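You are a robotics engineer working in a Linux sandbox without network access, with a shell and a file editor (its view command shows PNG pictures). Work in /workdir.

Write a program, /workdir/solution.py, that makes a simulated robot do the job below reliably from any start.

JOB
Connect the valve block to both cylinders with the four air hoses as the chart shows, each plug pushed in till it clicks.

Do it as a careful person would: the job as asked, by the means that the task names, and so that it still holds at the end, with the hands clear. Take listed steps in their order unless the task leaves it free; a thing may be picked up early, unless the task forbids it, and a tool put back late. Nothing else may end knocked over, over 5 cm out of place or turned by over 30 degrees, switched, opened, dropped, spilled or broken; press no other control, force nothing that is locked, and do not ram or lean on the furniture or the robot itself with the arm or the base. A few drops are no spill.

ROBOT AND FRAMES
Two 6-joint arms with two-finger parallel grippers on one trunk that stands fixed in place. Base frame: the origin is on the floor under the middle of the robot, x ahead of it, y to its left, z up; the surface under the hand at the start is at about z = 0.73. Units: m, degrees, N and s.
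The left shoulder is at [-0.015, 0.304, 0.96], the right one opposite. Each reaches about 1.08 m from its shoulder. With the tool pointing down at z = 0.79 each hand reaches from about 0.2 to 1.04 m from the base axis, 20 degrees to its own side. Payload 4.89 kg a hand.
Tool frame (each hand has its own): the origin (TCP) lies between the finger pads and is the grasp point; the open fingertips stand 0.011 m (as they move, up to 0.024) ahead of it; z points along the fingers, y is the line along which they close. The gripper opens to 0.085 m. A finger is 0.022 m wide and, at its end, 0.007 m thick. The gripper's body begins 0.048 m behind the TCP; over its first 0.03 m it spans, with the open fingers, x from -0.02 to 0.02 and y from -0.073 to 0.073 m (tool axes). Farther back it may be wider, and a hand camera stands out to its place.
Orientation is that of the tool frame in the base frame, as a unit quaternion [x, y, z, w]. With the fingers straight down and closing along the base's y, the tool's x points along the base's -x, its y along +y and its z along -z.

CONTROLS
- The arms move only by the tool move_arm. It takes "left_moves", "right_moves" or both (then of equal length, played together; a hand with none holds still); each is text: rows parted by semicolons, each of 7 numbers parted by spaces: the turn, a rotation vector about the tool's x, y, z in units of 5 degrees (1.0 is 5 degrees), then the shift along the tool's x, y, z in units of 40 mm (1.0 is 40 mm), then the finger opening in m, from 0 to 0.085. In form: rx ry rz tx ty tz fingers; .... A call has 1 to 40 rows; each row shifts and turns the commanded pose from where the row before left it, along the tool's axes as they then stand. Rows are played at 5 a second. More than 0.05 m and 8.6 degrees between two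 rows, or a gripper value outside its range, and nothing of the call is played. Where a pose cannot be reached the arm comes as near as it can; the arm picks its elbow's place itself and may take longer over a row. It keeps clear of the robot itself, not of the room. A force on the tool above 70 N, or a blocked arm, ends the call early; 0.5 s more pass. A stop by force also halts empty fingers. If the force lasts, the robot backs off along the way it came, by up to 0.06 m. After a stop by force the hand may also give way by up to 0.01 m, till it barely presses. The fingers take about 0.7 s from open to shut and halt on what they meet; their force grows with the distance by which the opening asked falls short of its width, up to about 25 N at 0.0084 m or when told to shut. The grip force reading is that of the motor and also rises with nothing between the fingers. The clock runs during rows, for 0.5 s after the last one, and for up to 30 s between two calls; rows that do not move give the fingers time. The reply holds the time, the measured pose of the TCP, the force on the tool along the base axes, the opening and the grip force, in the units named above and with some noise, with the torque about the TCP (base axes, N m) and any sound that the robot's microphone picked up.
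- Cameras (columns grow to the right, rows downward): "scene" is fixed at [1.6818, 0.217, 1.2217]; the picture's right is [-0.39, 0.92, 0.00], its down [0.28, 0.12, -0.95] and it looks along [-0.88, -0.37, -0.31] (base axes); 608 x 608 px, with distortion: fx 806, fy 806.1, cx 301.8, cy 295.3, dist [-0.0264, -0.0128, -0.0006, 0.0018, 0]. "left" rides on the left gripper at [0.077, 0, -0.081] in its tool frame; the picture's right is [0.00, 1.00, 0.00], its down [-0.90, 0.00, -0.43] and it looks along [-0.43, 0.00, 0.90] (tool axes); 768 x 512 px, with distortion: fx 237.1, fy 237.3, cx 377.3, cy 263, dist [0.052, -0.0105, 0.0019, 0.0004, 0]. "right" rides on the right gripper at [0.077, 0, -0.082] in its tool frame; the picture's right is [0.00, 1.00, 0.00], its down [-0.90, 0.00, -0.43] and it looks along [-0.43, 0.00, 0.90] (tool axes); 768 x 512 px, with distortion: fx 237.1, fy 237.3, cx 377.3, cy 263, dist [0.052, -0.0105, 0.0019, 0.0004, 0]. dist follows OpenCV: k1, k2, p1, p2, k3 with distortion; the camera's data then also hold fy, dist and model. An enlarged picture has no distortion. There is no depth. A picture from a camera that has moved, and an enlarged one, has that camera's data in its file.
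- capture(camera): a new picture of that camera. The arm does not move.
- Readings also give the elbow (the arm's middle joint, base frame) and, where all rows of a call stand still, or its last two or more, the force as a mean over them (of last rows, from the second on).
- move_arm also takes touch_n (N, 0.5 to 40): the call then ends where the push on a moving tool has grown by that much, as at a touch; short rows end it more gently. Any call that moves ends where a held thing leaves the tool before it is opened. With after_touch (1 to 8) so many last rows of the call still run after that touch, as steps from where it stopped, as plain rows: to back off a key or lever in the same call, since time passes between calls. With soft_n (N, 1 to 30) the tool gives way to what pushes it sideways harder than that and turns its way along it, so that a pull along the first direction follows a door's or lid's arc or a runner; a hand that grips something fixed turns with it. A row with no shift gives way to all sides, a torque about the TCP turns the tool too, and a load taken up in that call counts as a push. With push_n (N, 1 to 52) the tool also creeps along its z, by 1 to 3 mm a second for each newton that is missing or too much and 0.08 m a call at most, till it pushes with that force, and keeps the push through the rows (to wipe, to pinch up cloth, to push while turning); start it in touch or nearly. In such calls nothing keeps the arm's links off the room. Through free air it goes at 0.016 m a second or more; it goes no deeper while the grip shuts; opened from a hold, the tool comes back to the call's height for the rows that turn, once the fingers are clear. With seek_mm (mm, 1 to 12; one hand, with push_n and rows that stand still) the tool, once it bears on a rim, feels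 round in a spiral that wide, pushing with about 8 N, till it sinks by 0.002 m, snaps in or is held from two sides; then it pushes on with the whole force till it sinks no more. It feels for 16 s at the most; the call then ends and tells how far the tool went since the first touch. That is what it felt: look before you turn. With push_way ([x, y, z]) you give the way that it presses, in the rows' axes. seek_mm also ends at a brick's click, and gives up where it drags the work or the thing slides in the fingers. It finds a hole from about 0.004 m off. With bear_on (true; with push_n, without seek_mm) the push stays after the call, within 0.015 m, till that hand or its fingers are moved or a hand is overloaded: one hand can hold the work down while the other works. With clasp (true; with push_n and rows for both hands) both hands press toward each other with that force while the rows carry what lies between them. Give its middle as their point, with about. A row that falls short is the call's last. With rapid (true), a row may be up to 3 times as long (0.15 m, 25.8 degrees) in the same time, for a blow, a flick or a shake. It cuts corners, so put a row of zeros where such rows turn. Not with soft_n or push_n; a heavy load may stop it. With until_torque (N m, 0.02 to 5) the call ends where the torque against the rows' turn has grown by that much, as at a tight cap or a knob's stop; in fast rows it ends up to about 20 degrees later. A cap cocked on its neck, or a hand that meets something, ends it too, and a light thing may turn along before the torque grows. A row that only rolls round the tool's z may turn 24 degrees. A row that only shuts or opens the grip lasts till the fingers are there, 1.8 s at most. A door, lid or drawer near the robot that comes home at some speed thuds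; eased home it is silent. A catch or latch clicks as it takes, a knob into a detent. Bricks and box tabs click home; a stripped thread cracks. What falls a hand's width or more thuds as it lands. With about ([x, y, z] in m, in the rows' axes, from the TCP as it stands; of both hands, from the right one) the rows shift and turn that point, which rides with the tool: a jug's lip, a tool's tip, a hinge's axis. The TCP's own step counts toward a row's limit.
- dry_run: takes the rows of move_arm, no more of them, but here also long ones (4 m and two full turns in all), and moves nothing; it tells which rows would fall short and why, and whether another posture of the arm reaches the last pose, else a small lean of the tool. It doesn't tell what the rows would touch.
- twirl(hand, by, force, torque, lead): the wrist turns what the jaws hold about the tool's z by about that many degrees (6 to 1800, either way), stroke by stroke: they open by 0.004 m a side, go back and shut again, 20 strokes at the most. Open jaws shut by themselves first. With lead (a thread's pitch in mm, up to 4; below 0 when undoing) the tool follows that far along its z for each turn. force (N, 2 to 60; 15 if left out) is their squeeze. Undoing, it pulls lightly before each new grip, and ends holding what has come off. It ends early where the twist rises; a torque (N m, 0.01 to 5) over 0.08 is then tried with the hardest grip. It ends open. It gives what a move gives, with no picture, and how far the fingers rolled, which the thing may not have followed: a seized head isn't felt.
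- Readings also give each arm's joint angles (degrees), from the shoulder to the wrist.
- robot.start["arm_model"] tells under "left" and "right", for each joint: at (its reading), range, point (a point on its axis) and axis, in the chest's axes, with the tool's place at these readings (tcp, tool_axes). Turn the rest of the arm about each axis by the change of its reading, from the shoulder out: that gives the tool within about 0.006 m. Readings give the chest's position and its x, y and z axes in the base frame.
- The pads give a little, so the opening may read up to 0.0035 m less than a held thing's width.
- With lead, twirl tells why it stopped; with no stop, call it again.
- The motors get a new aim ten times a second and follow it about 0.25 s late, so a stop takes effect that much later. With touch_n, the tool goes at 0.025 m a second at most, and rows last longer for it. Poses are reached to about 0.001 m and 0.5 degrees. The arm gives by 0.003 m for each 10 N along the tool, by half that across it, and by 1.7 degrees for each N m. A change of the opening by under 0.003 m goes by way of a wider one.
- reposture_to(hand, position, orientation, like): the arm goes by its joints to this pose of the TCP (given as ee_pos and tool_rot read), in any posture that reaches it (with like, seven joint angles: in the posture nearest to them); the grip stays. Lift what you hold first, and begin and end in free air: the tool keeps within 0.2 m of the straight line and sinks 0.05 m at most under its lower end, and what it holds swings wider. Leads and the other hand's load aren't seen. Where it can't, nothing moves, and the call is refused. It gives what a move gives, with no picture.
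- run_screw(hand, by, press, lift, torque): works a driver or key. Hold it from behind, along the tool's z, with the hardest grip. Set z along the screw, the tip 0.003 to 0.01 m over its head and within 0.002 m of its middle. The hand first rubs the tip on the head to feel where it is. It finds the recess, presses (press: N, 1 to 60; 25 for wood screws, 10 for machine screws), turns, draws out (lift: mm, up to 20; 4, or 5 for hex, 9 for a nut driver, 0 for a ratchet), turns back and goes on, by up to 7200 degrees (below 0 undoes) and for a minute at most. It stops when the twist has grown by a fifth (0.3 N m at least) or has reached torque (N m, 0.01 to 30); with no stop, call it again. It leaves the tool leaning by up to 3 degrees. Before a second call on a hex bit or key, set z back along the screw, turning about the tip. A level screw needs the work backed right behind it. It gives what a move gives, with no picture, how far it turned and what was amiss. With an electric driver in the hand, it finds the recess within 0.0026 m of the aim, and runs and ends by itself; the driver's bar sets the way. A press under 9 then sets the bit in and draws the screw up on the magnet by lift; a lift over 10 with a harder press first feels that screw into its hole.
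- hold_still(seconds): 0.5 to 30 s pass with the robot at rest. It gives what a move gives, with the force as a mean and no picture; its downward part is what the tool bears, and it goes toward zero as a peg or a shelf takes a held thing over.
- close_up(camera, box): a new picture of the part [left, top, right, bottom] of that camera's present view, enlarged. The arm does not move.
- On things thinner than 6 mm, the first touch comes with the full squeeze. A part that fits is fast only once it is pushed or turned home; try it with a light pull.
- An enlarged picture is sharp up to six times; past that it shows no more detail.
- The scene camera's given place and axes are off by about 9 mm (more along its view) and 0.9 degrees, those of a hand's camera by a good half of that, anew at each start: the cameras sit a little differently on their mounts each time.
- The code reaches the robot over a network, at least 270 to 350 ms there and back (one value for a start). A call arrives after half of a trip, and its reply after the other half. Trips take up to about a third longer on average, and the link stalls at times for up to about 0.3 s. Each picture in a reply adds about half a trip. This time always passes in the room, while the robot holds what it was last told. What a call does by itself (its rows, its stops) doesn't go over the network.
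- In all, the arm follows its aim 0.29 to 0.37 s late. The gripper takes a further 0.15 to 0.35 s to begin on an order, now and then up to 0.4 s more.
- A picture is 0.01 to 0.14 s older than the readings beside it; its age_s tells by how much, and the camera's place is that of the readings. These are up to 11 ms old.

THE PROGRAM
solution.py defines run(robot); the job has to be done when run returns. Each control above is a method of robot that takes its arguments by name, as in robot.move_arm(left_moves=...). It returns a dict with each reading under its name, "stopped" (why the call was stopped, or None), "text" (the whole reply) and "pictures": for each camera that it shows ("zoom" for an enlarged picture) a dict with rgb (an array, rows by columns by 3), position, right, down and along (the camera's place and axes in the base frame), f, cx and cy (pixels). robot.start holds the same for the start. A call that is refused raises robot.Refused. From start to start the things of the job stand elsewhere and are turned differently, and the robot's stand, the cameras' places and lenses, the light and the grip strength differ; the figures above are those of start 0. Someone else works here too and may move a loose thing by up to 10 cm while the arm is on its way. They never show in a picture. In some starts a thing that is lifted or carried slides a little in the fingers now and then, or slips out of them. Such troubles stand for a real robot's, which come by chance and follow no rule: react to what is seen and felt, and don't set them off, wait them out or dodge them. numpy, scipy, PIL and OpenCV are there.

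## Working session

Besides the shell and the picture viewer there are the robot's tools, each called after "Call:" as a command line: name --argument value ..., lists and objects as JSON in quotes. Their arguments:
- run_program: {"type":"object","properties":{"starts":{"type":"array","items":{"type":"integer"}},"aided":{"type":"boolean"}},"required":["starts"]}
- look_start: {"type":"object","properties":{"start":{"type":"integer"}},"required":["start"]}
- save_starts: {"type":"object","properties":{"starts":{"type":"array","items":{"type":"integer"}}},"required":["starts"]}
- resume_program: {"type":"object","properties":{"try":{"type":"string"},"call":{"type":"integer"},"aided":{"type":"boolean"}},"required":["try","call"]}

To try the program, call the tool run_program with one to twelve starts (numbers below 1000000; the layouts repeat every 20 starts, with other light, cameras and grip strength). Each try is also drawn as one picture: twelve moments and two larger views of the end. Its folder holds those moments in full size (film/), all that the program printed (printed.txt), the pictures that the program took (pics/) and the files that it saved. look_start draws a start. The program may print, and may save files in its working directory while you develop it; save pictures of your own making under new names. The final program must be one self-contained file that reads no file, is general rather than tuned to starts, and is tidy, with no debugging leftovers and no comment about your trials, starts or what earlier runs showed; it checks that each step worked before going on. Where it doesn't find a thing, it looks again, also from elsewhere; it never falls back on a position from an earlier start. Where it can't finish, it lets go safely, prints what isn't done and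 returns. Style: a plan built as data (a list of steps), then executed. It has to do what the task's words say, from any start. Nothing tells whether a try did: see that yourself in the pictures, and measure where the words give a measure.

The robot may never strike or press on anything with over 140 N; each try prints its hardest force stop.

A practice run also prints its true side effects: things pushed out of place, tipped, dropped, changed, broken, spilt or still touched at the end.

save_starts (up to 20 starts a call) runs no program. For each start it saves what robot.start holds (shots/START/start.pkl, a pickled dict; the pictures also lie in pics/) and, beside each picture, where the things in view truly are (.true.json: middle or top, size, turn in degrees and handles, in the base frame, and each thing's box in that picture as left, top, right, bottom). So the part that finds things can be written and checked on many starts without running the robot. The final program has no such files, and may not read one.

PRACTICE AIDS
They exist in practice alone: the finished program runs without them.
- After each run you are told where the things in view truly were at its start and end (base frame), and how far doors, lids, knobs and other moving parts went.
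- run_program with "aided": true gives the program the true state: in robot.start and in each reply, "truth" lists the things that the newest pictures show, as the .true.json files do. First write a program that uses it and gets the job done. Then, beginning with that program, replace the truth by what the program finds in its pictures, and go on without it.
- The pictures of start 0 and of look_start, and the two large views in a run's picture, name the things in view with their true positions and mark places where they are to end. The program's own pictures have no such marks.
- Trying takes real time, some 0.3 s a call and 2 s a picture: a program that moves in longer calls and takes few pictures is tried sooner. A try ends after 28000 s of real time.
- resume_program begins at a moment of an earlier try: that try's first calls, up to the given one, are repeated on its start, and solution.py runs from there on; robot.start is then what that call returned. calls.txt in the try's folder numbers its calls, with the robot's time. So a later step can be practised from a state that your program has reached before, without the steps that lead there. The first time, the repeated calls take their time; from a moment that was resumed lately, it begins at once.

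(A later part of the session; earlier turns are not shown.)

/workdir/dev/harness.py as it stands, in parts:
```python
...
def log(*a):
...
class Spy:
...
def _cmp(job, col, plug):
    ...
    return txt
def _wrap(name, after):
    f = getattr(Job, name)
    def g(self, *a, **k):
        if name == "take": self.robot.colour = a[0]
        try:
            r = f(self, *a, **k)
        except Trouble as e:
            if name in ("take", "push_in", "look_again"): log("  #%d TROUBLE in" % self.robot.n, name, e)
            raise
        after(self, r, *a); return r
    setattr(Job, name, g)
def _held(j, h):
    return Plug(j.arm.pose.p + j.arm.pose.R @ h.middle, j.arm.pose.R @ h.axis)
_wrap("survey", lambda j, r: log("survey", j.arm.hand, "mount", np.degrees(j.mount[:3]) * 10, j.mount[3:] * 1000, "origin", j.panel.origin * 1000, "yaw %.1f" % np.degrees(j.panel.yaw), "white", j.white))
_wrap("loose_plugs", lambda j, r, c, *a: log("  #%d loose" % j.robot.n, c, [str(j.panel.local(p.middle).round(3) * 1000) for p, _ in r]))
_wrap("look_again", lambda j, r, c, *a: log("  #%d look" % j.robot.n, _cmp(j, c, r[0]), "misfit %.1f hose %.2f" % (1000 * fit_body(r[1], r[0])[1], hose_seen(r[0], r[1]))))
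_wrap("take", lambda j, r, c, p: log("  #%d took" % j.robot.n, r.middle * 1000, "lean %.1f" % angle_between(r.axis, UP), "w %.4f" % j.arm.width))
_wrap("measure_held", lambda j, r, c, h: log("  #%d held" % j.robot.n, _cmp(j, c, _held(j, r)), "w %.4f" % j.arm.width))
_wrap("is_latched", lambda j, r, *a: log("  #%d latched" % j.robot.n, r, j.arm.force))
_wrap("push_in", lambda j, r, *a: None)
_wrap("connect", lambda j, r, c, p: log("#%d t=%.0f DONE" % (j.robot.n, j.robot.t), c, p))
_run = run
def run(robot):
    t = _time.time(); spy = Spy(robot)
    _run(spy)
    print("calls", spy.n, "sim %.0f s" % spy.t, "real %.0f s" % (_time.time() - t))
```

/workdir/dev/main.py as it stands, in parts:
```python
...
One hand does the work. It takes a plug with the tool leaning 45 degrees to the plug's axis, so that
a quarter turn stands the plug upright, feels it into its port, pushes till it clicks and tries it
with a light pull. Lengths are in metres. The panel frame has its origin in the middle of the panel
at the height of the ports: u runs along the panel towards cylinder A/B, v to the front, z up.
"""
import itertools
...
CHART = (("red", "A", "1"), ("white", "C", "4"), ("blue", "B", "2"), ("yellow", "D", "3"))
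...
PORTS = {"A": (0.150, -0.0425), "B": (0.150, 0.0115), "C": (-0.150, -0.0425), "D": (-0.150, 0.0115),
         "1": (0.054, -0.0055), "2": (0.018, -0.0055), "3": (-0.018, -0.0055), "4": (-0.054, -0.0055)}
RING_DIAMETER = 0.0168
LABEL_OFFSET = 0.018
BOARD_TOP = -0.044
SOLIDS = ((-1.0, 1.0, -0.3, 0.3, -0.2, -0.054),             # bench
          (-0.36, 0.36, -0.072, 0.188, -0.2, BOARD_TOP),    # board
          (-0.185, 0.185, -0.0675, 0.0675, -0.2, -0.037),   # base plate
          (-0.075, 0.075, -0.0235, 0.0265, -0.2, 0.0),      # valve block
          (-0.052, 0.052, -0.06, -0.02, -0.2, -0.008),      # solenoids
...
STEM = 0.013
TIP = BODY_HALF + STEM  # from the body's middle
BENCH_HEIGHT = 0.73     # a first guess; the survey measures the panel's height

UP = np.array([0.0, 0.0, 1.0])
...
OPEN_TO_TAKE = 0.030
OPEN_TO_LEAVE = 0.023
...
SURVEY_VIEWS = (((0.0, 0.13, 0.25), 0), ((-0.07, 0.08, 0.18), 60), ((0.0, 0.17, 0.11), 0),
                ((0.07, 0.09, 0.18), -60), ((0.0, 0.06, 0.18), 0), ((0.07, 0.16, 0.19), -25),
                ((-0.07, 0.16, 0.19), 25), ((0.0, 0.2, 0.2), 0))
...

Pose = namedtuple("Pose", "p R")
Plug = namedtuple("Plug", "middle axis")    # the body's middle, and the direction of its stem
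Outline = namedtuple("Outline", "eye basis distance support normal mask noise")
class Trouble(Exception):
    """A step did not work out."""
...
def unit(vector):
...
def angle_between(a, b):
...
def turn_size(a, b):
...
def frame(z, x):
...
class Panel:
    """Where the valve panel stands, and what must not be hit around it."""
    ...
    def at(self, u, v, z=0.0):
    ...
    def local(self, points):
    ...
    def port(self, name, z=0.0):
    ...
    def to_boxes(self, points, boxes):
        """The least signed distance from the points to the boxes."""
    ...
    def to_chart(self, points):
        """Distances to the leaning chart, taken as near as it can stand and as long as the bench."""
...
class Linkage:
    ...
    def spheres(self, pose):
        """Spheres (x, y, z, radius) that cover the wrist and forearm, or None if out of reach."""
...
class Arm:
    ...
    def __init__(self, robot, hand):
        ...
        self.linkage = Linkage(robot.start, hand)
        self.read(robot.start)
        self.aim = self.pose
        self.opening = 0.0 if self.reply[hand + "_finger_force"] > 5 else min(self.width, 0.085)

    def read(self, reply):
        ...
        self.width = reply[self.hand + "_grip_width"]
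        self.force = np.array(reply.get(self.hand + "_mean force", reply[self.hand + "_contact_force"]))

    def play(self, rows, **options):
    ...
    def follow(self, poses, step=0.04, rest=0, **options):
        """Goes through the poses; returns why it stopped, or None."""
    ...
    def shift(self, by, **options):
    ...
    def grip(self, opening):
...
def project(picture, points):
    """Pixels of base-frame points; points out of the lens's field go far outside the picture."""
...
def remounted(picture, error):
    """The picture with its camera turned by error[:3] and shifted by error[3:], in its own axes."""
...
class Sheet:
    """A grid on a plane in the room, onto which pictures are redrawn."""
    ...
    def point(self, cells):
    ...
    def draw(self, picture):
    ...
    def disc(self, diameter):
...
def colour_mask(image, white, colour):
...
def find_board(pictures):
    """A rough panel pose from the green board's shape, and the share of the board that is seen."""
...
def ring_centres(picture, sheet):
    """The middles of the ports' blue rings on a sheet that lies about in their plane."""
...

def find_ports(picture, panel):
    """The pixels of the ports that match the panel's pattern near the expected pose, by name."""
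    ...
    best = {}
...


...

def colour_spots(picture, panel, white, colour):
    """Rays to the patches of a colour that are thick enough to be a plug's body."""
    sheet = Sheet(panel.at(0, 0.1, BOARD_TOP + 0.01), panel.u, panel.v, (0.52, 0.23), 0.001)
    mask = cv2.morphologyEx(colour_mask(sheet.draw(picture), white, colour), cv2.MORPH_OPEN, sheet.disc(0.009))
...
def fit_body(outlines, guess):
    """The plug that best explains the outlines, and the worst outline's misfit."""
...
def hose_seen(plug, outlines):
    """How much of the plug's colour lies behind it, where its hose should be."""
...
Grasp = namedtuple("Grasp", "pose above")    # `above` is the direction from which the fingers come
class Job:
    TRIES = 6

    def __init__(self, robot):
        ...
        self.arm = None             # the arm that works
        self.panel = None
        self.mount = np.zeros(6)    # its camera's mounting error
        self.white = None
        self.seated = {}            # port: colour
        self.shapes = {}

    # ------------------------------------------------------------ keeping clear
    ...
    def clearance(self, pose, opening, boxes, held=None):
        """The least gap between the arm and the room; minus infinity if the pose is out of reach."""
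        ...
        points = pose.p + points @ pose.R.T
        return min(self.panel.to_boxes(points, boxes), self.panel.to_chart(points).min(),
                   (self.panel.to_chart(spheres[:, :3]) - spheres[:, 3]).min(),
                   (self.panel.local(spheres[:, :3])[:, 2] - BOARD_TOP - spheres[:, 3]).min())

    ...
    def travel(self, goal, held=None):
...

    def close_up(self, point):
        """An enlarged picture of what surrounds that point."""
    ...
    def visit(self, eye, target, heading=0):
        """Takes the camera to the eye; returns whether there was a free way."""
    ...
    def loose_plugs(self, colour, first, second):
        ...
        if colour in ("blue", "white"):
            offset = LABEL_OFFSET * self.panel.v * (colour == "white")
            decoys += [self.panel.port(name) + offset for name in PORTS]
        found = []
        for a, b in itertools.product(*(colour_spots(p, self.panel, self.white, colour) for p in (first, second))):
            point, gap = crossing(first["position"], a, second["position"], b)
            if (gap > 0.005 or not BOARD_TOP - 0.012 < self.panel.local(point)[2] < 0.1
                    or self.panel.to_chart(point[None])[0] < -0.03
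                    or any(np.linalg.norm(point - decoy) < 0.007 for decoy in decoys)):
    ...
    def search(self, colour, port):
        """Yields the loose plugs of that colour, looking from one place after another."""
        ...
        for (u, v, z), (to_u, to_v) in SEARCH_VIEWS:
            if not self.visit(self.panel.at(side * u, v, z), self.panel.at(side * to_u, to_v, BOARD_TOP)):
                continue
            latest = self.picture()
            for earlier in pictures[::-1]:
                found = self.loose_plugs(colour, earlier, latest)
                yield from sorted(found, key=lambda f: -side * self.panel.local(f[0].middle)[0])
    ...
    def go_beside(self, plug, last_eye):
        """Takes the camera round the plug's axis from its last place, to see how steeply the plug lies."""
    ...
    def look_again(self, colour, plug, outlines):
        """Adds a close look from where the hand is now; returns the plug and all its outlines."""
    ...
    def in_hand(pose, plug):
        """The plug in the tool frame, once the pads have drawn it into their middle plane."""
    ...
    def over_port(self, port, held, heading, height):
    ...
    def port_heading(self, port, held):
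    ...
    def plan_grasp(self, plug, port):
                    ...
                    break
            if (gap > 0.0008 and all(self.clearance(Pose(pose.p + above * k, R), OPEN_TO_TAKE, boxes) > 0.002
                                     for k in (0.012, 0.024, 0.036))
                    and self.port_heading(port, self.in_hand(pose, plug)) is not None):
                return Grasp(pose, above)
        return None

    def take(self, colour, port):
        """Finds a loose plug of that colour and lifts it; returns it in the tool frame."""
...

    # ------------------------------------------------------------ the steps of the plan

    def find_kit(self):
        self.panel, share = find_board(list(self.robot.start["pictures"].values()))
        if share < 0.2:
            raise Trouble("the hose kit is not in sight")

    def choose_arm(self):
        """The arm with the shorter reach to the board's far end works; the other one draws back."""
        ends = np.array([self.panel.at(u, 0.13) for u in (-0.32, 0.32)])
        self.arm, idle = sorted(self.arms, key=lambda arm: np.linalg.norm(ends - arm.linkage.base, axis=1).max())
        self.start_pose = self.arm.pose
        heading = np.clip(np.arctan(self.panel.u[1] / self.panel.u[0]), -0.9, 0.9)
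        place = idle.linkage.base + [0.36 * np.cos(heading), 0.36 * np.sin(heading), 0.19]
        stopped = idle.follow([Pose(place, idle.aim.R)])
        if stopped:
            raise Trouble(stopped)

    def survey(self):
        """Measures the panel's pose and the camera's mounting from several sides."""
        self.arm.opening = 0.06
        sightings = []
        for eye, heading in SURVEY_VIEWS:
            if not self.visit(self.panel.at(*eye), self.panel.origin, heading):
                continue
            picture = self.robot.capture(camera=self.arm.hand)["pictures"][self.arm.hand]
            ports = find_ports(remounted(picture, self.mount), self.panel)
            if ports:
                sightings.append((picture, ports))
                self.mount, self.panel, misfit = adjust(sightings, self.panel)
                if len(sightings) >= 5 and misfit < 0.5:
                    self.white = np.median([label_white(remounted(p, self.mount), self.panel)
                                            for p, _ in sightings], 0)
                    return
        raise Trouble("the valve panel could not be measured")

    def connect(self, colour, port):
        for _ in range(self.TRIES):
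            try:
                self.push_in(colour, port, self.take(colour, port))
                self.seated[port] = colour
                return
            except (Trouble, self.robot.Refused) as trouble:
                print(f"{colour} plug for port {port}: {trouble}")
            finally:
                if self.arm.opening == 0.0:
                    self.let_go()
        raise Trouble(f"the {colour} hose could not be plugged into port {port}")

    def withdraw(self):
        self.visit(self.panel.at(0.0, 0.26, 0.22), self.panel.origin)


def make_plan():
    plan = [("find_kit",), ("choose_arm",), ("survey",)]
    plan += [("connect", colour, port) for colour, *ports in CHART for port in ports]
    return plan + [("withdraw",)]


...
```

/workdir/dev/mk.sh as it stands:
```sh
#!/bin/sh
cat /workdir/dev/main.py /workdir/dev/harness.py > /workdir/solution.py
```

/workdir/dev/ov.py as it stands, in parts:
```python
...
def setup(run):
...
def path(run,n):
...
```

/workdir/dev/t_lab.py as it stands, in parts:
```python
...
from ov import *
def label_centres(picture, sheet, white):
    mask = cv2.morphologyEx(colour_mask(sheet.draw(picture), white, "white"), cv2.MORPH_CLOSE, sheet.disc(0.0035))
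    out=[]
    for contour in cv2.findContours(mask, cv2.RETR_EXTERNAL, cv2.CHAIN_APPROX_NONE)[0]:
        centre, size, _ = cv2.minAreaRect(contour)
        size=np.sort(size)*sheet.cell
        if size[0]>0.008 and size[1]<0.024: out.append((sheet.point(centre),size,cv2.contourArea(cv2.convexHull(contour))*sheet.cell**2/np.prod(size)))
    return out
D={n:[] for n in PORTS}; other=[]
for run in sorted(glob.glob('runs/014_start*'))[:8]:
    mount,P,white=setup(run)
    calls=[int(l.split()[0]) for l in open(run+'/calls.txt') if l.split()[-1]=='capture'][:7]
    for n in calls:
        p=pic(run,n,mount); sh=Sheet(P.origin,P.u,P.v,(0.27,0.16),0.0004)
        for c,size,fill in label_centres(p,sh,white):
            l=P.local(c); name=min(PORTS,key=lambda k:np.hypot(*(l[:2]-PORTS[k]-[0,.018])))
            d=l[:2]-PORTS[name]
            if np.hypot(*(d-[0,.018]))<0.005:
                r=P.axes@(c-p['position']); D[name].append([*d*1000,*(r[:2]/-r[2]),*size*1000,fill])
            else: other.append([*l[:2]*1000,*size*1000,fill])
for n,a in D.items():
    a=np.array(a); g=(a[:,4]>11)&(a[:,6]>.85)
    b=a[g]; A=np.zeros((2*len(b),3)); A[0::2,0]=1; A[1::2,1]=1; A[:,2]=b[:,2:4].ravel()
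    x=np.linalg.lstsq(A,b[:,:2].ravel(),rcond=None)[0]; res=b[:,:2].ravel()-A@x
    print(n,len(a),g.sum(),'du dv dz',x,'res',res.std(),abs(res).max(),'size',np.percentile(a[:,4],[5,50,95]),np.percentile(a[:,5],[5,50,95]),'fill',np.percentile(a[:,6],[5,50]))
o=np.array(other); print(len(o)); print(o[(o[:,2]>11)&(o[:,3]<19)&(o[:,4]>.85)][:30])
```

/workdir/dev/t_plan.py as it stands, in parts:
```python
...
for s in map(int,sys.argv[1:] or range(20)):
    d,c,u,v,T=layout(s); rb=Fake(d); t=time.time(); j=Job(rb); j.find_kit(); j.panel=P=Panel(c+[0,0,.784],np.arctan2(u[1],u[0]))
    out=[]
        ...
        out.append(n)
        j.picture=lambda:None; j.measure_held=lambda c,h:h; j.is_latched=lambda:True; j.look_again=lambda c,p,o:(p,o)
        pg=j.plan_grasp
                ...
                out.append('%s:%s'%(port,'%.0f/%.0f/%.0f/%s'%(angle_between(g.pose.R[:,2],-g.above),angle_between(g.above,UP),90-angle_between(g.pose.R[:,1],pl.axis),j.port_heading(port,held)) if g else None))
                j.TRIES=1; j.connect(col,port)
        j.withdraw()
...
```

```bash
cd /workdir; cp dev/main.py dev/main_v1.py; python3 - <<'E'
import re
s=open('dev/main.py').read()
def rep(a,b,n=1):
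    global s
    assert s.count(a)>=1,a
    s=s.replace(a,b) if n==0 else s.replace(a,b,n)
def between(a,b,new):
    global s
    i=s.index(a); j=s.index(b,i) if b else len(s)
    s=s[:i]+new+s[j:]
rep('''a quarter turn stands the plug upright, feels it into its port, pushes till it clicks and tries it
with a light pull. Lengths are in metres. The panel frame has its origin in the middle of the panel
at the height of the ports: u runs along the panel towards cylinder A/B, v to the front, z up.
''','''a quarter turn stands the plug upright, feels it into its port and pushes till it clicks.
Lengths are in metres. The panel frame has its origin in the middle of the panel at the height of
the ports: u runs along the panel towards cylinder A/B, v to the front, z up.
''')
rep('''RING_DIAMETER = 0.0168
LABEL_OFFSET = 0.018
BOARD_TOP = -0.044
SOLIDS = ((-1.0, 1.0, -0.3, 0.3, -0.2, -0.054),             # bench
          (-0.36, 0.36, -0.072, 0.188, -0.2, BOARD_TOP),    # board
          (-0.185, 0.185, -0.0675, 0.0675, -0.2, -0.037),   # base plate
''','''LABELS = {name: (u, v + (0.019 if name.isdigit() else 0.016)) for name, (u, v) in PORTS.items()}
RING_DIAMETER = 0.0168
LABEL_SIZE = (0.0138, 0.017)
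BOARD_TOP = -0.044
GROUND = ((-1.0, 1.0, -0.3, 0.3, -0.2, -0.054),             # bench
          (-0.36, 0.36, -0.072, 0.188, -0.2, BOARD_TOP))    # board
SOLIDS = ((-0.185, 0.185, -0.0675, 0.0675, -0.2, -0.037),   # base plate
''')
rep('''        self.read(robot.start)
        self.aim''','''        self.clicked = False
        self.read(robot.start)
        self.aim''')
rep('''        self.force = np.array(reply.get(''','''        self.clicked |= any(sound in str(reply.get("heard")) for sound in ("snap", "click"))
        self.force = np.array(reply.get(''')
between('def find_ports(','def colour_spots(','''def label_centres(picture, sheet, white):
    """The middles of the ports' white labels on a sheet that lies in their plane."""
    mask = cv2.morphologyEx(colour_mask(sheet.draw(picture), white, "white"), cv2.MORPH_CLOSE, sheet.disc(0.0035))
    centres = []
    for contour in cv2.findContours(mask, cv2.RETR_EXTERNAL, cv2.CHAIN_APPROX_NONE)[0]:
        centre, size, _ = cv2.minAreaRect(contour)
        if (abs(np.sort(size) * sheet.cell - LABEL_SIZE).max() < 0.0022
                and cv2.contourArea(cv2.convexHull(contour)) > 0.87 * np.prod(size)):
            centres.append(sheet.point(centre))
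    return centres


def find_marks(picture, panel, white=None):
    """The pixels of the free ports and, given their white, of the labels, by their places on the panel."""
    sheet = Sheet(panel.origin, panel.u, panel.v, (0.28, 0.17), 0.0004)
    rings = ring_centres(picture, sheet)
    points = rings + ([] if white is None else label_centres(picture, sheet, white))
    places = [*PORTS.values(), *LABELS.values()]
    seen = np.array([complex(*panel.local(point)[:2]) for point in points])
    pattern = np.array([complex(*place) for place in places])
    alike = (np.arange(len(places)) < len(PORTS))[:, None] == (np.arange(len(points)) < len(rings))
    stretch = 0.12 if white is None else 0.03
    best = (0.0, {})
    for (a, i), (b, j) in itertools.combinations(np.argwhere(alike).tolist(), 2):
        scale = (seen[i] - seen[j]) / (pattern[a] - pattern[b]) if a != b else 0.0
        if abs(abs(scale) - 1) < stretch and abs(np.angle(scale)) < 0.6:
            moved = (pattern - pattern[a]) * scale + seen[i]
            gaps = np.where(alike, abs(moved[:, None] - seen), 1.0)
            match = {place: gap.argmin() for place, gap in zip(places, gaps) if gap.min() < 0.003}
            best = max(best, (len(match) - min(abs(moved - pattern).max() / 0.02, 1.5), match), key=lambda m: m[0])
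    return {place: project(picture, points[i])[0] for place, i in best[1].items()} if best[0] > 3.5 else {}


def mark_errors(picture, marks, panel):
    return (project(picture, [panel.at(*place) for place in marks]) - list(marks.values())).ravel()


def adjust(sightings, panel):
    """The camera's mounting error and the panel's pose that explain the marks seen in the pictures."""
    def residuals(x):
        errors = [mark_errors(remounted(picture, x[:6]), marks, Panel(x[6:9], x[9])) / 0.2
                  for picture, marks in sightings]
        return np.concatenate(errors + [x[:3] / 0.01, x[3:6] / 0.005])
    fit = least_squares(residuals, [0] * 6 + [*panel.origin, panel.yaw], x_scale=0.01, loss="soft_l1")
    return fit.x[:6], Panel(fit.x[6:9], fit.x[9]), 0.2 * np.sqrt(np.mean(fit.fun ** 2))


def relocate(picture, marks, panel):
    """The panel, slid on the board to where the marks are seen."""
    def slid(x):
        return Panel(panel.at(x[0], x[1]), panel.yaw + x[2])

    def residuals(x):
        return np.concatenate([mark_errors(picture, marks, slid(x)) / 0.4, x / [0.0005, 0.0005, 0.004]])
    return slid(least_squares(residuals, np.zeros(3), x_scale=[0.001, 0.001, 0.01], loss="soft_l1").x)


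def label_white(picture, panel):
    """The colour of the white labels on the valve block."""
    patches = [Sheet(panel.at(*LABELS[name]), panel.u, panel.v, (0.006, 0.004), 0.0005).draw(picture).reshape(-1, 3)
               for name in "1234"]
    colours = np.vstack(patches)
    return colours[colours.sum(1) >= np.percentile(colours.sum(1), 70)].mean(0)


''')
rep('(0.52, 0.23), 0.001)','(0.40, 0.23), 0.001)')
rep('''        self.panel = None
''','''        self.kit = None             # the panel's first pose, which tells where board and chart are
        self.panel = None
''')
rep('''        self.shapes = {}
''','''        self.spoilt = []            # poses at which a grasp has failed
        self.shapes = {}
''')
rep('''        return min(self.panel.to_boxes(points, boxes), self.panel.to_chart(points).min(),
                   (self.panel.to_chart(spheres[:, :3]) - spheres[:, 3]).min(),
                   (self.panel.local(spheres[:, :3])[:, 2] - BOARD_TOP - spheres[:, 3]).min())''',
'''        return min(self.panel.to_boxes(points, boxes), self.kit.to_boxes(points, GROUND),
                   self.kit.to_chart(points).min(), (self.kit.to_chart(spheres[:, :3]) - spheres[:, 3]).min(),
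                   (self.kit.local(spheres[:, :3])[:, 2] - BOARD_TOP - spheres[:, 3]).min())''')
rep('''    def close_up(self, point):''','''    def track(self, picture):
        """Follows the panel, which lies loose on the board; returns the marks that were seen."""
        marks = find_marks(picture, self.panel, self.white)
        if marks:
            self.panel = relocate(picture, marks, self.panel)
        return marks

    def close_up(self, point):''')
rep('''            offset = LABEL_OFFSET * self.panel.v * (colour == "white")
            decoys += [self.panel.port(name) + offset for name in PORTS]''','''            decoys += [self.panel.at(*place) for place in (PORTS if colour == "blue" else LABELS).values()]''')
rep('colour_spots(p, self.panel,','colour_spots(p, self.kit,')
rep('or self.panel.to_chart(point[None])[0] < -0.03','or self.kit.to_chart(point[None])[0] < -0.03')
rep('self.visit(self.panel.at(side * u, v, z), self.panel.at(side * to_u, to_v, BOARD_TOP))','self.visit(self.kit.at(side * u, v, z), self.kit.at(side * to_u, to_v, BOARD_TOP))')
rep('''            latest = self.picture()
''','''            latest = self.picture()
            self.track(latest)
''')
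rep('''            if (gap > 0.0008 and all(self.clearance(Pose(pose.p + above * k, R), OPEN_TO_TAKE, boxes) > 0.002
                                     for k in (0.012, 0.024, 0.036))
''','''            if (gap > 0.0008 and all(self.clearance(Pose(pose.p + above * k, R), OPEN_TO_TAKE, boxes) > 0.002
                                     for k in (0.012, 0.024, 0.036))
                    and not any(np.linalg.norm(pose.p - bad.p) < 0.006 and turn_size(R, bad.R) < 10
                                for bad in self.spoilt)
''')
between('    def take(self','    # ------------------------------------------------------------ the steps','''    def port_under(self, plug):
        """The port in which the plug's stem stands, or None."""
        tip = plug.middle + TIP * plug.axis
        return next((name for name in PORTS if plug.axis[2] < -0.9
                     and np.linalg.norm(tip - self.panel.port(name, -0.008)) < 0.009), None)

    def find_plug(self, colour, port):
        """A loose plug of that colour that the hand can take, with its outlines."""
        for plug, outlines in self.search(colour, port):
            try:
                plug, outlines = self.look_again(colour, plug, outlines)
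                self.go_beside(plug, outlines[-1].eye)
                plug, outlines = self.look_again(colour, plug, outlines)
            except Trouble:
                continue
            if self.port_under(plug) not in self.seated and self.plan_grasp(plug, port):
                return plug, outlines
        raise Trouble(f"no {colour} plug can be seen and reached")

    def approach(self, colour, port):
        """Brings the open fingers before a loose plug of that colour; returns the plug and its grasp."""
        self.arm.opening = OPEN_TO_TAKE
        plug, outlines = self.find_plug(colour, port)
        for look in range(3):
            grasp = self.plan_grasp(plug, port)
            if grasp is None:
                raise Trouble("the plug cannot be reached")
            ready = Pose(grasp.pose.p + 0.03 * grasp.above, grasp.pose.R)
            if np.linalg.norm(ready.p - self.arm.aim.p) < 0.008 and turn_size(ready.R, self.arm.aim.R) < 10:
                break
            self.travel(ready)
            if look < 2 and not self.port_under(plug):
                plug, outlines = self.look_again(colour, plug, outlines)
        return plug, grasp

    def reach_in(self, grasp):
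        """Feels its way to the grasp; returns whether it got there."""
        self.arm.follow([Pose(grasp.pose.p + k * grasp.above, grasp.pose.R) for k in (0.018, 0.0)],
                        step=0.006, touch_n=8)
        return np.linalg.norm(self.arm.pose.p - grasp.pose.p) < 0.003

    def pinch(self, plug, grasp):
        """Shuts the fingers on the plug; returns it in the tool frame."""
        if self.reach_in(grasp):
            self.arm.grip(0.0)
        if not self.holds_plug():
            self.spoilt.append(grasp.pose)
            raise Trouble("the fingers did not get hold of the plug")
        return self.in_hand(self.arm.pose, plug)

    def holds_plug(self):
        return self.arm.opening == 0.0 and 0.0115 < self.arm.width < 0.0175

    def check_grip(self):
        if not self.holds_plug():
            raise Trouble("the plug has slipped from the fingers")

    def hover(self, port, held):
        """Holds the plug over the port; returns from which side."""
        heading = self.port_heading(port, held)
        if heading is None:
            raise Trouble("the port cannot be reached")
        self.travel(self.over_port(port, held, heading, 0.025), held)
        self.check_grip()
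        return heading

    def carry(self, port, held, way_out):
        """Lifts the plug and brings its tip just over the port."""
        self.arm.shift(0.035 * way_out, step=0.015)
        self.check_grip()
        heading = self.hover(port, held)
        before = self.panel.port(port)
        self.track(self.picture())
        if np.linalg.norm(self.panel.port(port) - before) > 0.005:
            heading = self.hover(port, held)
        self.arm.follow([self.over_port(port, held, heading, 0.008)], step=0.008)

    def depth(self, held):
        """How far the tip of the held plug is under the ports' rims."""
        pose = self.arm.pose
        return -self.panel.local(pose.p + pose.R @ (held.middle + TIP * held.axis))[2]

    def press(self, held, **options):
        """Presses the plug down; returns whether it clicked or, being deep enough, bears a light pull."""
        arm = self.arm
        arm.play([[0] * 6] * 5, push_n=24, push_way=list(arm.pose.R.T @ -UP), **options)
        if arm.clicked:
            return True
        self.check_grip()
        if self.depth(held) < STEM - 0.003:
            return False
        arm.shift(0.003 * UP, rest=3)
        return arm.force[2] < -2.0

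    def push_home(self, held):
        """Feels the plug into the port and pushes it till it clicks."""
        arm = self.arm
        arm.clicked = False
        touched = arm.shift((self.depth(held) - STEM - 0.004) * UP, step=0.001, touch_n=8)
        if not (touched or arm.clicked):
            raise Trouble("the plug met no port")
        if self.depth(held) > ENTERED and self.press(held) or self.press(held, seek_mm=7):
            return
        for _ in range(2):
            if self.depth(held) < ENTERED:
                raise Trouble("the plug did not find the port")
            if self.press(held):
                return
            # A fresh grip lets a plug that stands askew in the port right itself.
            arm.grip(OPEN_TO_LEAVE)
            arm.grip(0.0)
        raise Trouble("the plug did not click")

    def put_back(self, grasp, held):
        """Lays the plug down where it was taken."""
        self.arm.shift(0.03 * UP, step=0.008)
        self.travel(Pose(grasp.pose.p + 0.035 * grasp.above, grasp.pose.R), held)
        self.reach_in(Grasp(Pose(grasp.pose.p + 0.002 * UP, grasp.pose.R), grasp.above))

    def let_go(self):
        """Opens the fingers and draws them back."""
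        arm = self.arm
        arm.grip(max(OPEN_TO_LEAVE, min(arm.width + 0.006, arm.opening or 0.085)))
        arm.shift(0.035 * unit(UP * 0.3 - arm.aim.R[:, 2]), step=0.015)

    def plug_in(self, colour, port):
        plug, grasp = self.approach(colour, port)
        standing = self.port_under(plug)
        try:
            held = self.pinch(plug, grasp)
            try:
                if standing != port:
                    self.carry(port, held, UP if standing else grasp.above)
                self.push_home(held)
                self.seated[port] = colour
            except Trouble:
                if self.holds_plug() and not standing:
                    self.put_back(grasp, held)
                raise
        finally:
            self.let_go()

''')
rep('''BENCH_HEIGHT = 0.73''','''ENTERED = 0.004         # a tip as deep as this is in the port
BENCH_HEIGHT = 0.73''')
between('    def find_kit(self):','    def choose_arm','''    def find_kit(self):
        """Finds the hose kit's green board, if need be from higher up."""
        pictures = self.robot.start["pictures"]
        for ahead in (0.40, 0.60, None):
            self.kit, share = find_board(list(pictures.values()))
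            if share > 0.2:
                self.panel = self.kit
                return
            if ahead:
                for arm in self.arms:
                    arm.follow([Pose(arm.linkage.base + [ahead, 0.0, 0.2], arm.aim.R)])
                pictures = {name: self.robot.capture(camera=name)["pictures"][name] for name in pictures}
        raise Trouble("the hose kit is not in sight")

''')
between('    def survey(self):',None,'''    def survey(self):
        """Measures the panel's pose and the camera's mounting from several sides."""
        self.arm.opening = 0.06
        sightings = []
        for eye, heading in SURVEY_VIEWS * 2:
            if not self.visit(self.panel.at(*eye), self.panel.origin, heading):
                continue
            picture = self.robot.capture(camera=self.arm.hand)["pictures"][self.arm.hand]
            marks = find_marks(remounted(picture, self.mount), self.panel)
            if not marks:
                continue
            sightings.append((picture, marks))
            mount, panel, misfit = adjust(sightings, self.panel)
            if misfit > 0.6:    # the panel has been moved between the pictures
                sightings = sightings[-1:]
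                mount, panel, misfit = adjust(sightings, self.panel)
            self.mount, self.panel, self.kit = mount, panel, panel
            if len(sightings) >= 5:
                self.white = np.median([label_white(remounted(p, mount), panel) for p, _ in sightings], 0)
                return
        raise Trouble("the valve panel could not be measured")

    def connect(self, colour, port):
        """Plugs a free end of that hose into the port, unless it is there already."""
        for _ in range(self.TRIES):
            if port in self.seated:
                return
            try:
                self.plug_in(colour, port)
            except (Trouble, self.robot.Refused) as trouble:
                print(f"The {colour} plug for port {port}: {trouble}.")

    def inspect(self):
        """Looks whether a plug has left its port."""
        for eye in INSPECTION_VIEWS:
            if self.visit(self.panel.at(*eye), self.panel.origin):
                marks = self.track(self.picture())
                self.seated = {port: colour for port, colour in self.seated.items() if PORTS[port] not in marks}

    def withdraw(self):
        if not self.visit(self.kit.at(0.0, 0.26, 0.22), self.panel.origin):
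            self.arm.shift(0.1 * UP)

    def open_ports(self):
        return [f"{colour} hose in port {port}" for colour, *ports in CHART for port in ports
                if port not in self.seated]


def make_plan():
    """The steps in their order; the second round makes up for what the first one left open."""
    one_round = [("connect", colour, port) for colour, *ports in CHART for port in ports] + [("inspect",)]
    return [("find_kit",), ("choose_arm",), ("survey",), *one_round, *one_round, ("withdraw",)]


def run(robot):
    job = Job(robot)
    for name, *arguments in make_plan():
        try:
            getattr(job, name)(*arguments)
        except (Trouble, robot.Refused) as trouble:
            print(f"Step {name}: {trouble}.")
            if job.white is None:
                break
    print("Not done: " + ", ".join(job.open_ports()) if job.open_ports() else "All four hoses are connected.")
''')
rep('''Pose = namedtuple(''','''INSPECTION_VIEWS = ((0.0, 0.19, 0.21),)

Pose = namedtuple(''')
rep("TRIES = 6","TRIES = 4")
open('dev/main.py','w').write(s)

h=open('dev/harness.py').read()
i=h.index('def _wrap('); 
h=h[:i]+'''def _wrap(name, after):
    f = getattr(Job, name)
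    def g(self, *a, **k):
        if name == "approach": self.robot.colour = a[0]
        self._before = self.panel
        try:
            r = f(self, *a, **k)
        except Trouble as e:
            if name in ("plug_in", "look_again"): log("  #%d TROUBLE in" % self.robot.n, name, e)
            raise
        after(self, r, *a); return r
    setattr(Job, name, g)
def _held(j, h):
    return Plug(j.arm.pose.p + j.arm.pose.R @ h.middle, j.arm.pose.R @ h.axis)
def _track(j, r, pic):
    txt = ""
    for t in j.robot.truth or []:
        if t["name"] == "valve panel": txt = "err %s" % (j.panel.local(np.array(t["centre"]))[:2] * -1000)
    log("  #%d track" % j.robot.n, sum(p in r for p in PORTS.values()), sum(p in r for p in LABELS.values()), "by", j._before.local(j.panel.origin)[:2] * 1000, "%.2f" % np.degrees(j.panel.yaw - j._before.yaw),
        "at", j.kit.local(j.panel.origin)[:2] * 1000, "%.2f" % np.degrees(j.panel.yaw - j.kit.yaw), txt)
_wrap("survey", lambda j, r: log("survey", j.arm.hand, "mount", np.degrees(j.mount[:3]) * 10, j.mount[3:] * 1000, "origin", j.panel.origin * 1000, "yaw %.2f" % np.degrees(j.panel.yaw), "white", j.white))
_wrap("loose_plugs", lambda j, r, c, *a: log("  #%d loose" % j.robot.n, c, [str(j.panel.local(p.middle).round(3) * 1000) for p, _ in r]))
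_wrap("look_again", lambda j, r, c, *a: log("  #%d look" % j.robot.n, _cmp(j, c, r[0]), "misfit %.1f hose %.2f" % (1000 * fit_body(r[1], r[0])[1], hose_seen(r[0], r[1]))))
_wrap("pinch", lambda j, r, *a: log("  #%d took" % j.robot.n, r.middle * 1000, "lean %.1f" % angle_between(r.axis, UP), "w %.4f" % j.arm.width))
_wrap("carry", lambda j, r, p, h, w: log("  #%d carried" % j.robot.n, "w %.4f" % j.arm.width))
_wrap("hover", lambda j, r, p, h: log("  #%d hover" % j.robot.n, r, "w %.4f" % j.arm.width))
_wrap("track", _track)
_wrap("depth", lambda j, r, h: log("  #%d depth %.1f" % (j.robot.n, 1000 * r)))
_wrap("press", lambda j, r, *a: log("  #%d pressed" % j.robot.n, r, j.arm.force))
_wrap("put_back", lambda j, r, *a: log("  #%d put back" % j.robot.n))
_wrap("plug_in", lambda j, r, c, p: log("#%d t=%.0f DONE" % (j.robot.n, j.robot.t), c, p))
_run = run
def run(robot):
    t = _time.time(); spy = Spy(robot)
    _run(spy)
    print("calls", spy.n, "sim %.0f s" % spy.t, "real %.0f s" % (_time.time() - t))
'''
open('dev/harness.py','w').write(h)
E
cat > dev/t_track.py <<'E'
import sys,glob,time; sys.path.insert(0,'dev')
from ov import *
for run in sys.argv[1:]:
    mount,P,white=setup(run); K=P
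    calls=[int(l.split()[0]) for l in open(run+'/calls.txt') if l.split()[-1]=='capture']
    out=[]
    for n in calls[3:]:
        t=time.time(); p=pic(run,n,mount); m=find_marks(p,P,white)
        if m: P=relocate(p,m,P)
        out.append('%d:%d+%d %.1f,%.1f,%.1f'%(n,sum(q in m for q in PORTS.values()),sum(q in m for q in LABELS.values()),*K.local(P.origin)[:2]*1000,np.degrees(P.yaw-K.yaw)))
    print(run,' | '.join(out),'%.1fs'%(time.time()-t))
E
python3 dev/t_track.py runs/014_start{8,12,5}
```

```text
runs/014_start8 9:4+6 -0.7,-0.7,-0.0 | 11:8+7 0.2,-0.1,0.1 | 13:7+7 -0.0,-0.1,0.0 | 15:7+6 -0.0,-0.0,0.1 | 17:7+4 -0.3,-0.5,0.1 | 19:8+8 0.2,-0.2,0.0 | 36:7+5 -0.6,-0.6,0.1 | 38:6+6 0.4,-0.4,0.1 | 55:5+7 0.4,-0.0,0.0 | 57:6+7 0.6,-0.5,0.1 | 74:4+6 0.5,0.1,0.0 | 76:4+5 0.5,-0.5,0.1 | 93:4+5 -0.4,-0.7,0.1 | 95:4+8 0.5,-0.6,0.1 | 112:3+3 -0.6,-0.5,0.1 | 114:3+6 0.7,-0.6,0.1 | 131:2+5 0.6,-0.3,0.1 | 133:2+4 0.5,-0.3,0.1 | 150:1+5 0.5,-0.5,0.1 | 152:1+3 0.5,-0.6,0.2 | 169:0+4 3.0,-0.8,0.2 | 171:0+0 3.0,-0.8,0.2 | 178:0+4 2.9,0.3,0.3 | 180:0+0 2.9,0.3,0.3 | 187:0+4 2.8,0.6,0.3 | 189:0+5 3.1,0.8,0.3 | 196:0+4 2.9,0.9,0.1 | 198:0+0 2.9,0.9,0.1 | 205:0+4 2.8,1.0,0.2 | 207:0+0 2.8,1.0,0.2 0.4s
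runs/014_start12 9:5+5 -0.0,-0.1,-0.1 | 11:8+7 0.1,-0.1,0.1 | 13:8+8 -0.3,-0.5,-0.0 | 15:8+6 0.1,-0.4,0.1 | 33:6+6 0.1,-0.2,0.0 | 35:7+5 0.2,-0.3,0.1 | 52:6+7 0.4,-0.8,-0.1 | 54:6+6 0.5,-1.3,-0.1 | 56:6+8 0.6,-0.9,-0.2 | 78:8+7 1.8,11.1,3.3 | 80:8+7 2.3,11.2,3.4 | 82:8+8 2.1,11.4,3.3 | 87:3+7 2.0,11.4,3.3 | 89:8+7 2.1,11.0,3.4 | 97:6+8 2.0,11.4,3.3 | 104:8+7 2.0,11.4,3.4 | 106:8+7 2.4,11.3,3.4 | 108:8+8 2.2,10.8,3.4 | 114:4+6 1.9,10.9,3.4 | 116:8+7 2.4,11.2,3.4 | 124:6+8 2.1,11.0,3.3 | 131:8+7 1.9,11.3,3.4 | 133:8+7 2.2,11.3,3.4 | 136:8+8 2.0,11.3,3.3 | 141:3+6 2.1,11.3,3.3 | 144:8+7 2.3,11.1,3.4 | 153:6+8 2.0,11.2,3.4 0.4s
runs/014_start5 9:6+5 0.0,-0.2,-0.0 | 11:8+7 -0.0,0.0,-0.0 | 13:7+7 -0.4,0.8,0.0 | 15:8+7 0.0,0.4,0.0 | 32:7+6 -0.1,0.3,0.0 | 34:7+7 -0.6,0.4,-0.0 | 51:5+7 -0.3,-0.0,-0.1 | 53:5+6 0.2,0.0,-0.0 | 70:5+8 -0.3,0.3,-0.1 | 72:5+4 -0.0,-0.1,0.0 | 89:4+6 -0.0,0.3,0.1 | 91:4+5 -0.1,0.3,0.0 | 108:3+6 -0.2,0.3,0.1 | 110:3+5 -0.0,0.4,0.1 | 127:2+5 0.0,0.0,-0.0 | 129:2+6 0.0,0.1,0.1 | 146:1+4 0.1,-0.0,0.1 | 148:1+5 -0.2,-0.0,0.1 0.4s
```

```bash
cd /workdir; python3 - <<'E'
s=open('dev/main.py').read()
a='''        if marks:
            self.panel = relocate(picture, marks, self.panel)
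        return marks'''
b='''        panel = relocate(picture, marks, self.panel) if marks else self.panel
        if max(np.linalg.norm(panel.port(name) - self.panel.port(name)) for name in "AC") > 0.0013:
            self.panel = panel
        return marks'''
assert a in s
open('dev/main.py','w').write(s.replace(a,b))
E
python3 - <<'E'
s=open('/workdir/dev/t_plan.py').read()
s=s.replace("j.panel=P=Panel(","j.kit=j.panel=P=Panel(").replace("j.measure_held=lambda c,h:h; j.is_latched=lambda:True;","j.track=lambda p:{}; j.push_home=lambda h:None;").replace("j.TRIES=1; j.connect(col,port)","j.plug_in(col,port)").replace("j.look_again=lambda c,p,o:(p,o)","j.look_again=lambda c,p,o:(p,[Outline(p.middle+[0,0,.2],*[0]*6)])")
open('/workdir/dev/t_plan.py','w').write(s)
E
python3 dev/t_plan.py 0 3; sh dev/mk.sh
```

```text
0 right 11111111 111111 111111 A:45/3/-12/0 1:45/3/0/0 C:45/3/0/0 4:45/3/-12/0 B:45/3/-12/0 2:45/3/0/0 D:45/3/0/0 3:45/3/-6/0 rows 841 lim 5 [] 5s
3 left 11111111 111111 111111 A:45/3/-0/0 1:45/3/0/0 C:45/3/0/0 4:45/3/-0/0 B:45/3/-0/0 2:45/3/0/0 D:45/3/0/0 3:45/3/-0/0 rows 677 lim 15 [] 4s
```

Call:
run_program --starts '[8,12,13,14]' --aided true

```text
start 8: the program ran to its end; ended at 361 s after 168 calls; force stops 0; side effects: none; picture: runs/015_start8/film.png
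truly, at the start (base frame, m): red air hose middle [0.762, 0.404, 0.744]; red hose plug middle [0.856, 0.501, 0.747], turned 160.0 degrees; red hose plug middle [0.668, 0.307, 0.747], turned -56.0 degrees; blue air hose middle [0.73, 0.435, 0.744]; blue hose plug middle [0.824, 0.533, 0.747], turned -55.0 degrees; blue hose plug middle [0.636, 0.338, 0.747], turned 174.0 degrees; yellow air hose middle [0.48, 0.177, 0.744]; yellow hose plug middle [0.574, 0.274, 0.747], turned -175.0 degrees; yellow hose plug middle [0.385, 0.079, 0.747], turned -55.0 degrees; white air hose middle [0.512, 0.145, 0.744]; white hose plug middle [0.606, 0.243, 0.747], turned -49.0 degrees; white hose plug middle [0.418, 0.048, 0.747], turned 151.0 degrees; hose chart middle [0.821, 0.085, 0.903], turned -134.0 degrees; valve panel middle [0.713, 0.201, 0.762], turned -134.0 degrees; hose kit board middle [0.672, 0.241, 0.735], turned -134.0 degrees
truly, at the end (base frame, m): red air hose middle [0.799, 0.25, 0.865]; red hose plug middle [0.848, 0.28, 0.794], turned -47.0 degrees; red hose plug middle [0.755, 0.236, 0.794], turned 88.0 degrees; blue air hose middle [0.77, 0.259, 0.861]; blue hose plug middle [0.809, 0.317, 0.793], turned -46.0 degrees; blue hose plug middle [0.73, 0.21, 0.794], turned 89.0 degrees; yellow air hose middle [0.658, 0.144, 0.861]; yellow hose plug middle [0.704, 0.185, 0.793], turned 1.0 degrees; yellow hose plug middle [0.6, 0.101, 0.793], turned 135.0 degrees; white air hose middle [0.669, 0.116, 0.864]; white hose plug middle [0.68, 0.159, 0.794], turned 18.0 degrees; white hose plug middle [0.639, 0.064, 0.793], turned 138.0 degrees; hose kit board middle [0.672, 0.241, 0.735], turned -134.0 degrees; valve panel middle [0.713, 0.201, 0.762], turned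 -134.0 degrees; hose chart middle [0.821, 0.085, 0.903], turned -134.0 degrees
All four hoses are connected.
calls 168 sim 361 s real 948 s

start 12: the program ran to its end; ended at 363 s after 168 calls; force stops 0; side effects: none; picture: runs/015_start12/film.png
truly, at the start (base frame, m): red air hose middle [0.763, 0.389, 0.744]; red hose plug middle [0.863, 0.481, 0.747], turned 157.0 degrees; red hose plug middle [0.664, 0.298, 0.747], turned -60.0 degrees; blue air hose middle [0.733, 0.423, 0.744]; blue hose plug middle [0.833, 0.514, 0.747], turned -58.0 degrees; blue hose plug middle [0.633, 0.331, 0.747], turned 171.0 degrees; yellow air hose middle [0.468, 0.179, 0.744]; yellow hose plug middle [0.567, 0.271, 0.747], turned -178.0 degrees; yellow hose plug middle [0.368, 0.088, 0.747], turned -58.0 degrees; white air hose middle [0.498, 0.146, 0.744]; white hose plug middle [0.598, 0.238, 0.747], turned -52.0 degrees; white hose plug middle [0.398, 0.055, 0.747], turned 147.0 degrees; hose chart middle [0.828, 0.07, 0.903], turned -135.0 degrees; valve panel middle [0.702, 0.19, 0.762], turned -137.0 degrees; hose kit board middle [0.663, 0.232, 0.735], turned -137.0 degrees
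truly, at the end (base frame, m): red air hose middle [0.792, 0.233, 0.865]; red hose plug middle [0.842, 0.26, 0.794], turned -50.0 degrees; red hose plug middle [0.746, 0.222, 0.794], turned 75.0 degrees; blue air hose middle [0.763, 0.244, 0.861]; blue hose plug middle [0.805, 0.3, 0.793], turned -49.0 degrees; blue hose plug middle [0.719, 0.198, 0.793], turned 88.0 degrees; yellow air hose middle [0.644, 0.136, 0.861]; yellow hose plug middle [0.693, 0.174, 0.793], turned -3.0 degrees; yellow hose plug middle [0.584, 0.097, 0.793], turned 134.0 degrees; white air hose middle [0.653, 0.106, 0.864]; white hose plug middle [0.666, 0.15, 0.794], turned 20.0 degrees; white hose plug middle [0.62, 0.057, 0.794], turned 133.0 degrees; hose kit board middle [0.663, 0.232, 0.735], turned -137.0 degrees; valve panel middle [0.703, 0.19, 0.762], turned -137.0 degrees; hose chart middle [0.828, 0.07, 0.903], turned -135.0 degrees
All four hoses are connected.
calls 168 sim 362 s real 940 s

start 13: the program ran to its end; ended at 365 s after 168 calls; force stops 0; side effects: none; picture: runs/015_start13/film.png
truly, at the start (base frame, m): red air hose middle [0.739, 0.4, 0.744]; red hose plug middle [0.832, 0.5, 0.747], turned 161.0 degrees; red hose plug middle [0.647, 0.301, 0.747], turned -55.0 degrees; blue air hose middle [0.707, 0.431, 0.744]; blue hose plug middle [0.799, 0.53, 0.747], turned -54.0 degrees; blue hose plug middle [0.614, 0.332, 0.747], turned 175.0 degrees; yellow air hose middle [0.461, 0.167, 0.744]; yellow hose plug middle [0.554, 0.267, 0.747], turned -173.0 degrees; yellow hose plug middle [0.369, 0.068, 0.747], turned -54.0 degrees; white air hose middle [0.494, 0.137, 0.744]; white hose plug middle [0.587, 0.236, 0.747],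 turned -48.0 degrees; white hose plug middle [0.402, 0.038, 0.747], turned 152.0 degrees; hose chart middle [0.826, 0.103, 0.903], turned -135.0 degrees; valve panel middle [0.694, 0.196, 0.762], turned -133.0 degrees; hose kit board middle [0.652, 0.236, 0.735], turned -133.0 degrees
truly, at the end (base frame, m): red air hose middle [0.779, 0.247, 0.865]; red hose plug middle [0.828, 0.278, 0.793], turned -44.0 degrees; red hose plug middle [0.735, 0.232, 0.794], turned 72.0 degrees; blue air hose middle [0.75, 0.256, 0.861]; blue hose plug middle [0.788, 0.314, 0.793], turned -44.0 degrees; blue hose plug middle [0.711, 0.206, 0.793], turned 92.0 degrees; yellow air hose middle [0.64, 0.139, 0.861]; yellow hose plug middle [0.686, 0.18, 0.794], turned 1.0 degrees; yellow hose plug middle [0.584, 0.095, 0.794], turned 139.0 degrees; white air hose middle [0.651, 0.11, 0.864]; white hose plug middle [0.662, 0.153, 0.794], turned 13.0 degrees; white hose plug middle [0.623, 0.058, 0.794], turned 139.0 degrees; hose kit board middle [0.652, 0.236, 0.735], turned -133.0 degrees; valve panel middle [0.695, 0.196, 0.762], turned -133.0 degrees; hose chart middle [0.826, 0.103, 0.903], turned -135.0 degrees
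All four hoses are connected.
calls 168 sim 365 s real 947 s

start 14: the program ran to its end; ended at 364 s after 168 calls; force stops 0; side effects: none; picture: runs/015_start14/film.png
truly, at the start (base frame, m): red air hose middle [0.764, 0.4, 0.744]; red hose plug middle [0.867, 0.489, 0.747], turned 155.0 degrees; red hose plug middle [0.662, 0.312, 0.747], turned -61.0 degrees; blue air hose middle [0.735, 0.434, 0.744]; blue hose plug middle [0.837, 0.523, 0.747], turned -60.0 degrees; blue hose plug middle [0.632, 0.346, 0.747], turned 169.0 degrees; yellow air hose middle [0.463, 0.199, 0.744]; yellow hose plug middle [0.565, 0.287, 0.747], turned -180.0 degrees; yellow hose plug middle [0.36, 0.11, 0.747], turned -60.0 degrees; white air hose middle [0.492, 0.165, 0.744]; white hose plug middle [0.594, 0.253, 0.747], turned -54.0 degrees; white hose plug middle [0.39, 0.076, 0.747], turned 145.0 degrees; hose chart middle [0.795, 0.042, 0.903], turned -134.0 degrees; valve panel middle [0.697, 0.202, 0.762], turned -139.0 degrees; hose kit board middle [0.659, 0.246, 0.735], turned -139.0 degrees
truly, at the end (base frame, m): red air hose middle [0.787, 0.243, 0.865]; red hose plug middle [0.839, 0.269, 0.794], turned -51.0 degrees; red hose plug middle [0.742, 0.234, 0.794], turned 83.0 degrees; blue air hose middle [0.759, 0.256, 0.861]; blue hose plug middle [0.803, 0.31, 0.794], turned -51.0 degrees; blue hose plug middle [0.714, 0.21, 0.794], turned 86.0 degrees; yellow air hose middle [0.637, 0.15, 0.861]; yellow hose plug middle [0.687, 0.187, 0.794], turned -4.0 degrees; yellow hose plug middle [0.576, 0.113, 0.793], turned 133.0 degrees; white air hose middle [0.645, 0.121, 0.864]; white hose plug middle [0.66, 0.163, 0.794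], turned 13.0 degrees; white hose plug middle [0.612, 0.072, 0.793], turned 133.0 degrees; hose kit board middle [0.66, 0.246, 0.735], turned -139.0 degrees; valve panel middle [0.698, 0.202, 0.762], turned -139.0 degrees; hose chart middle [0.795, 0.042, 0.903], turned -134.0 degrees
All four hoses are connected.
calls 168 sim 364 s real 945 s
```

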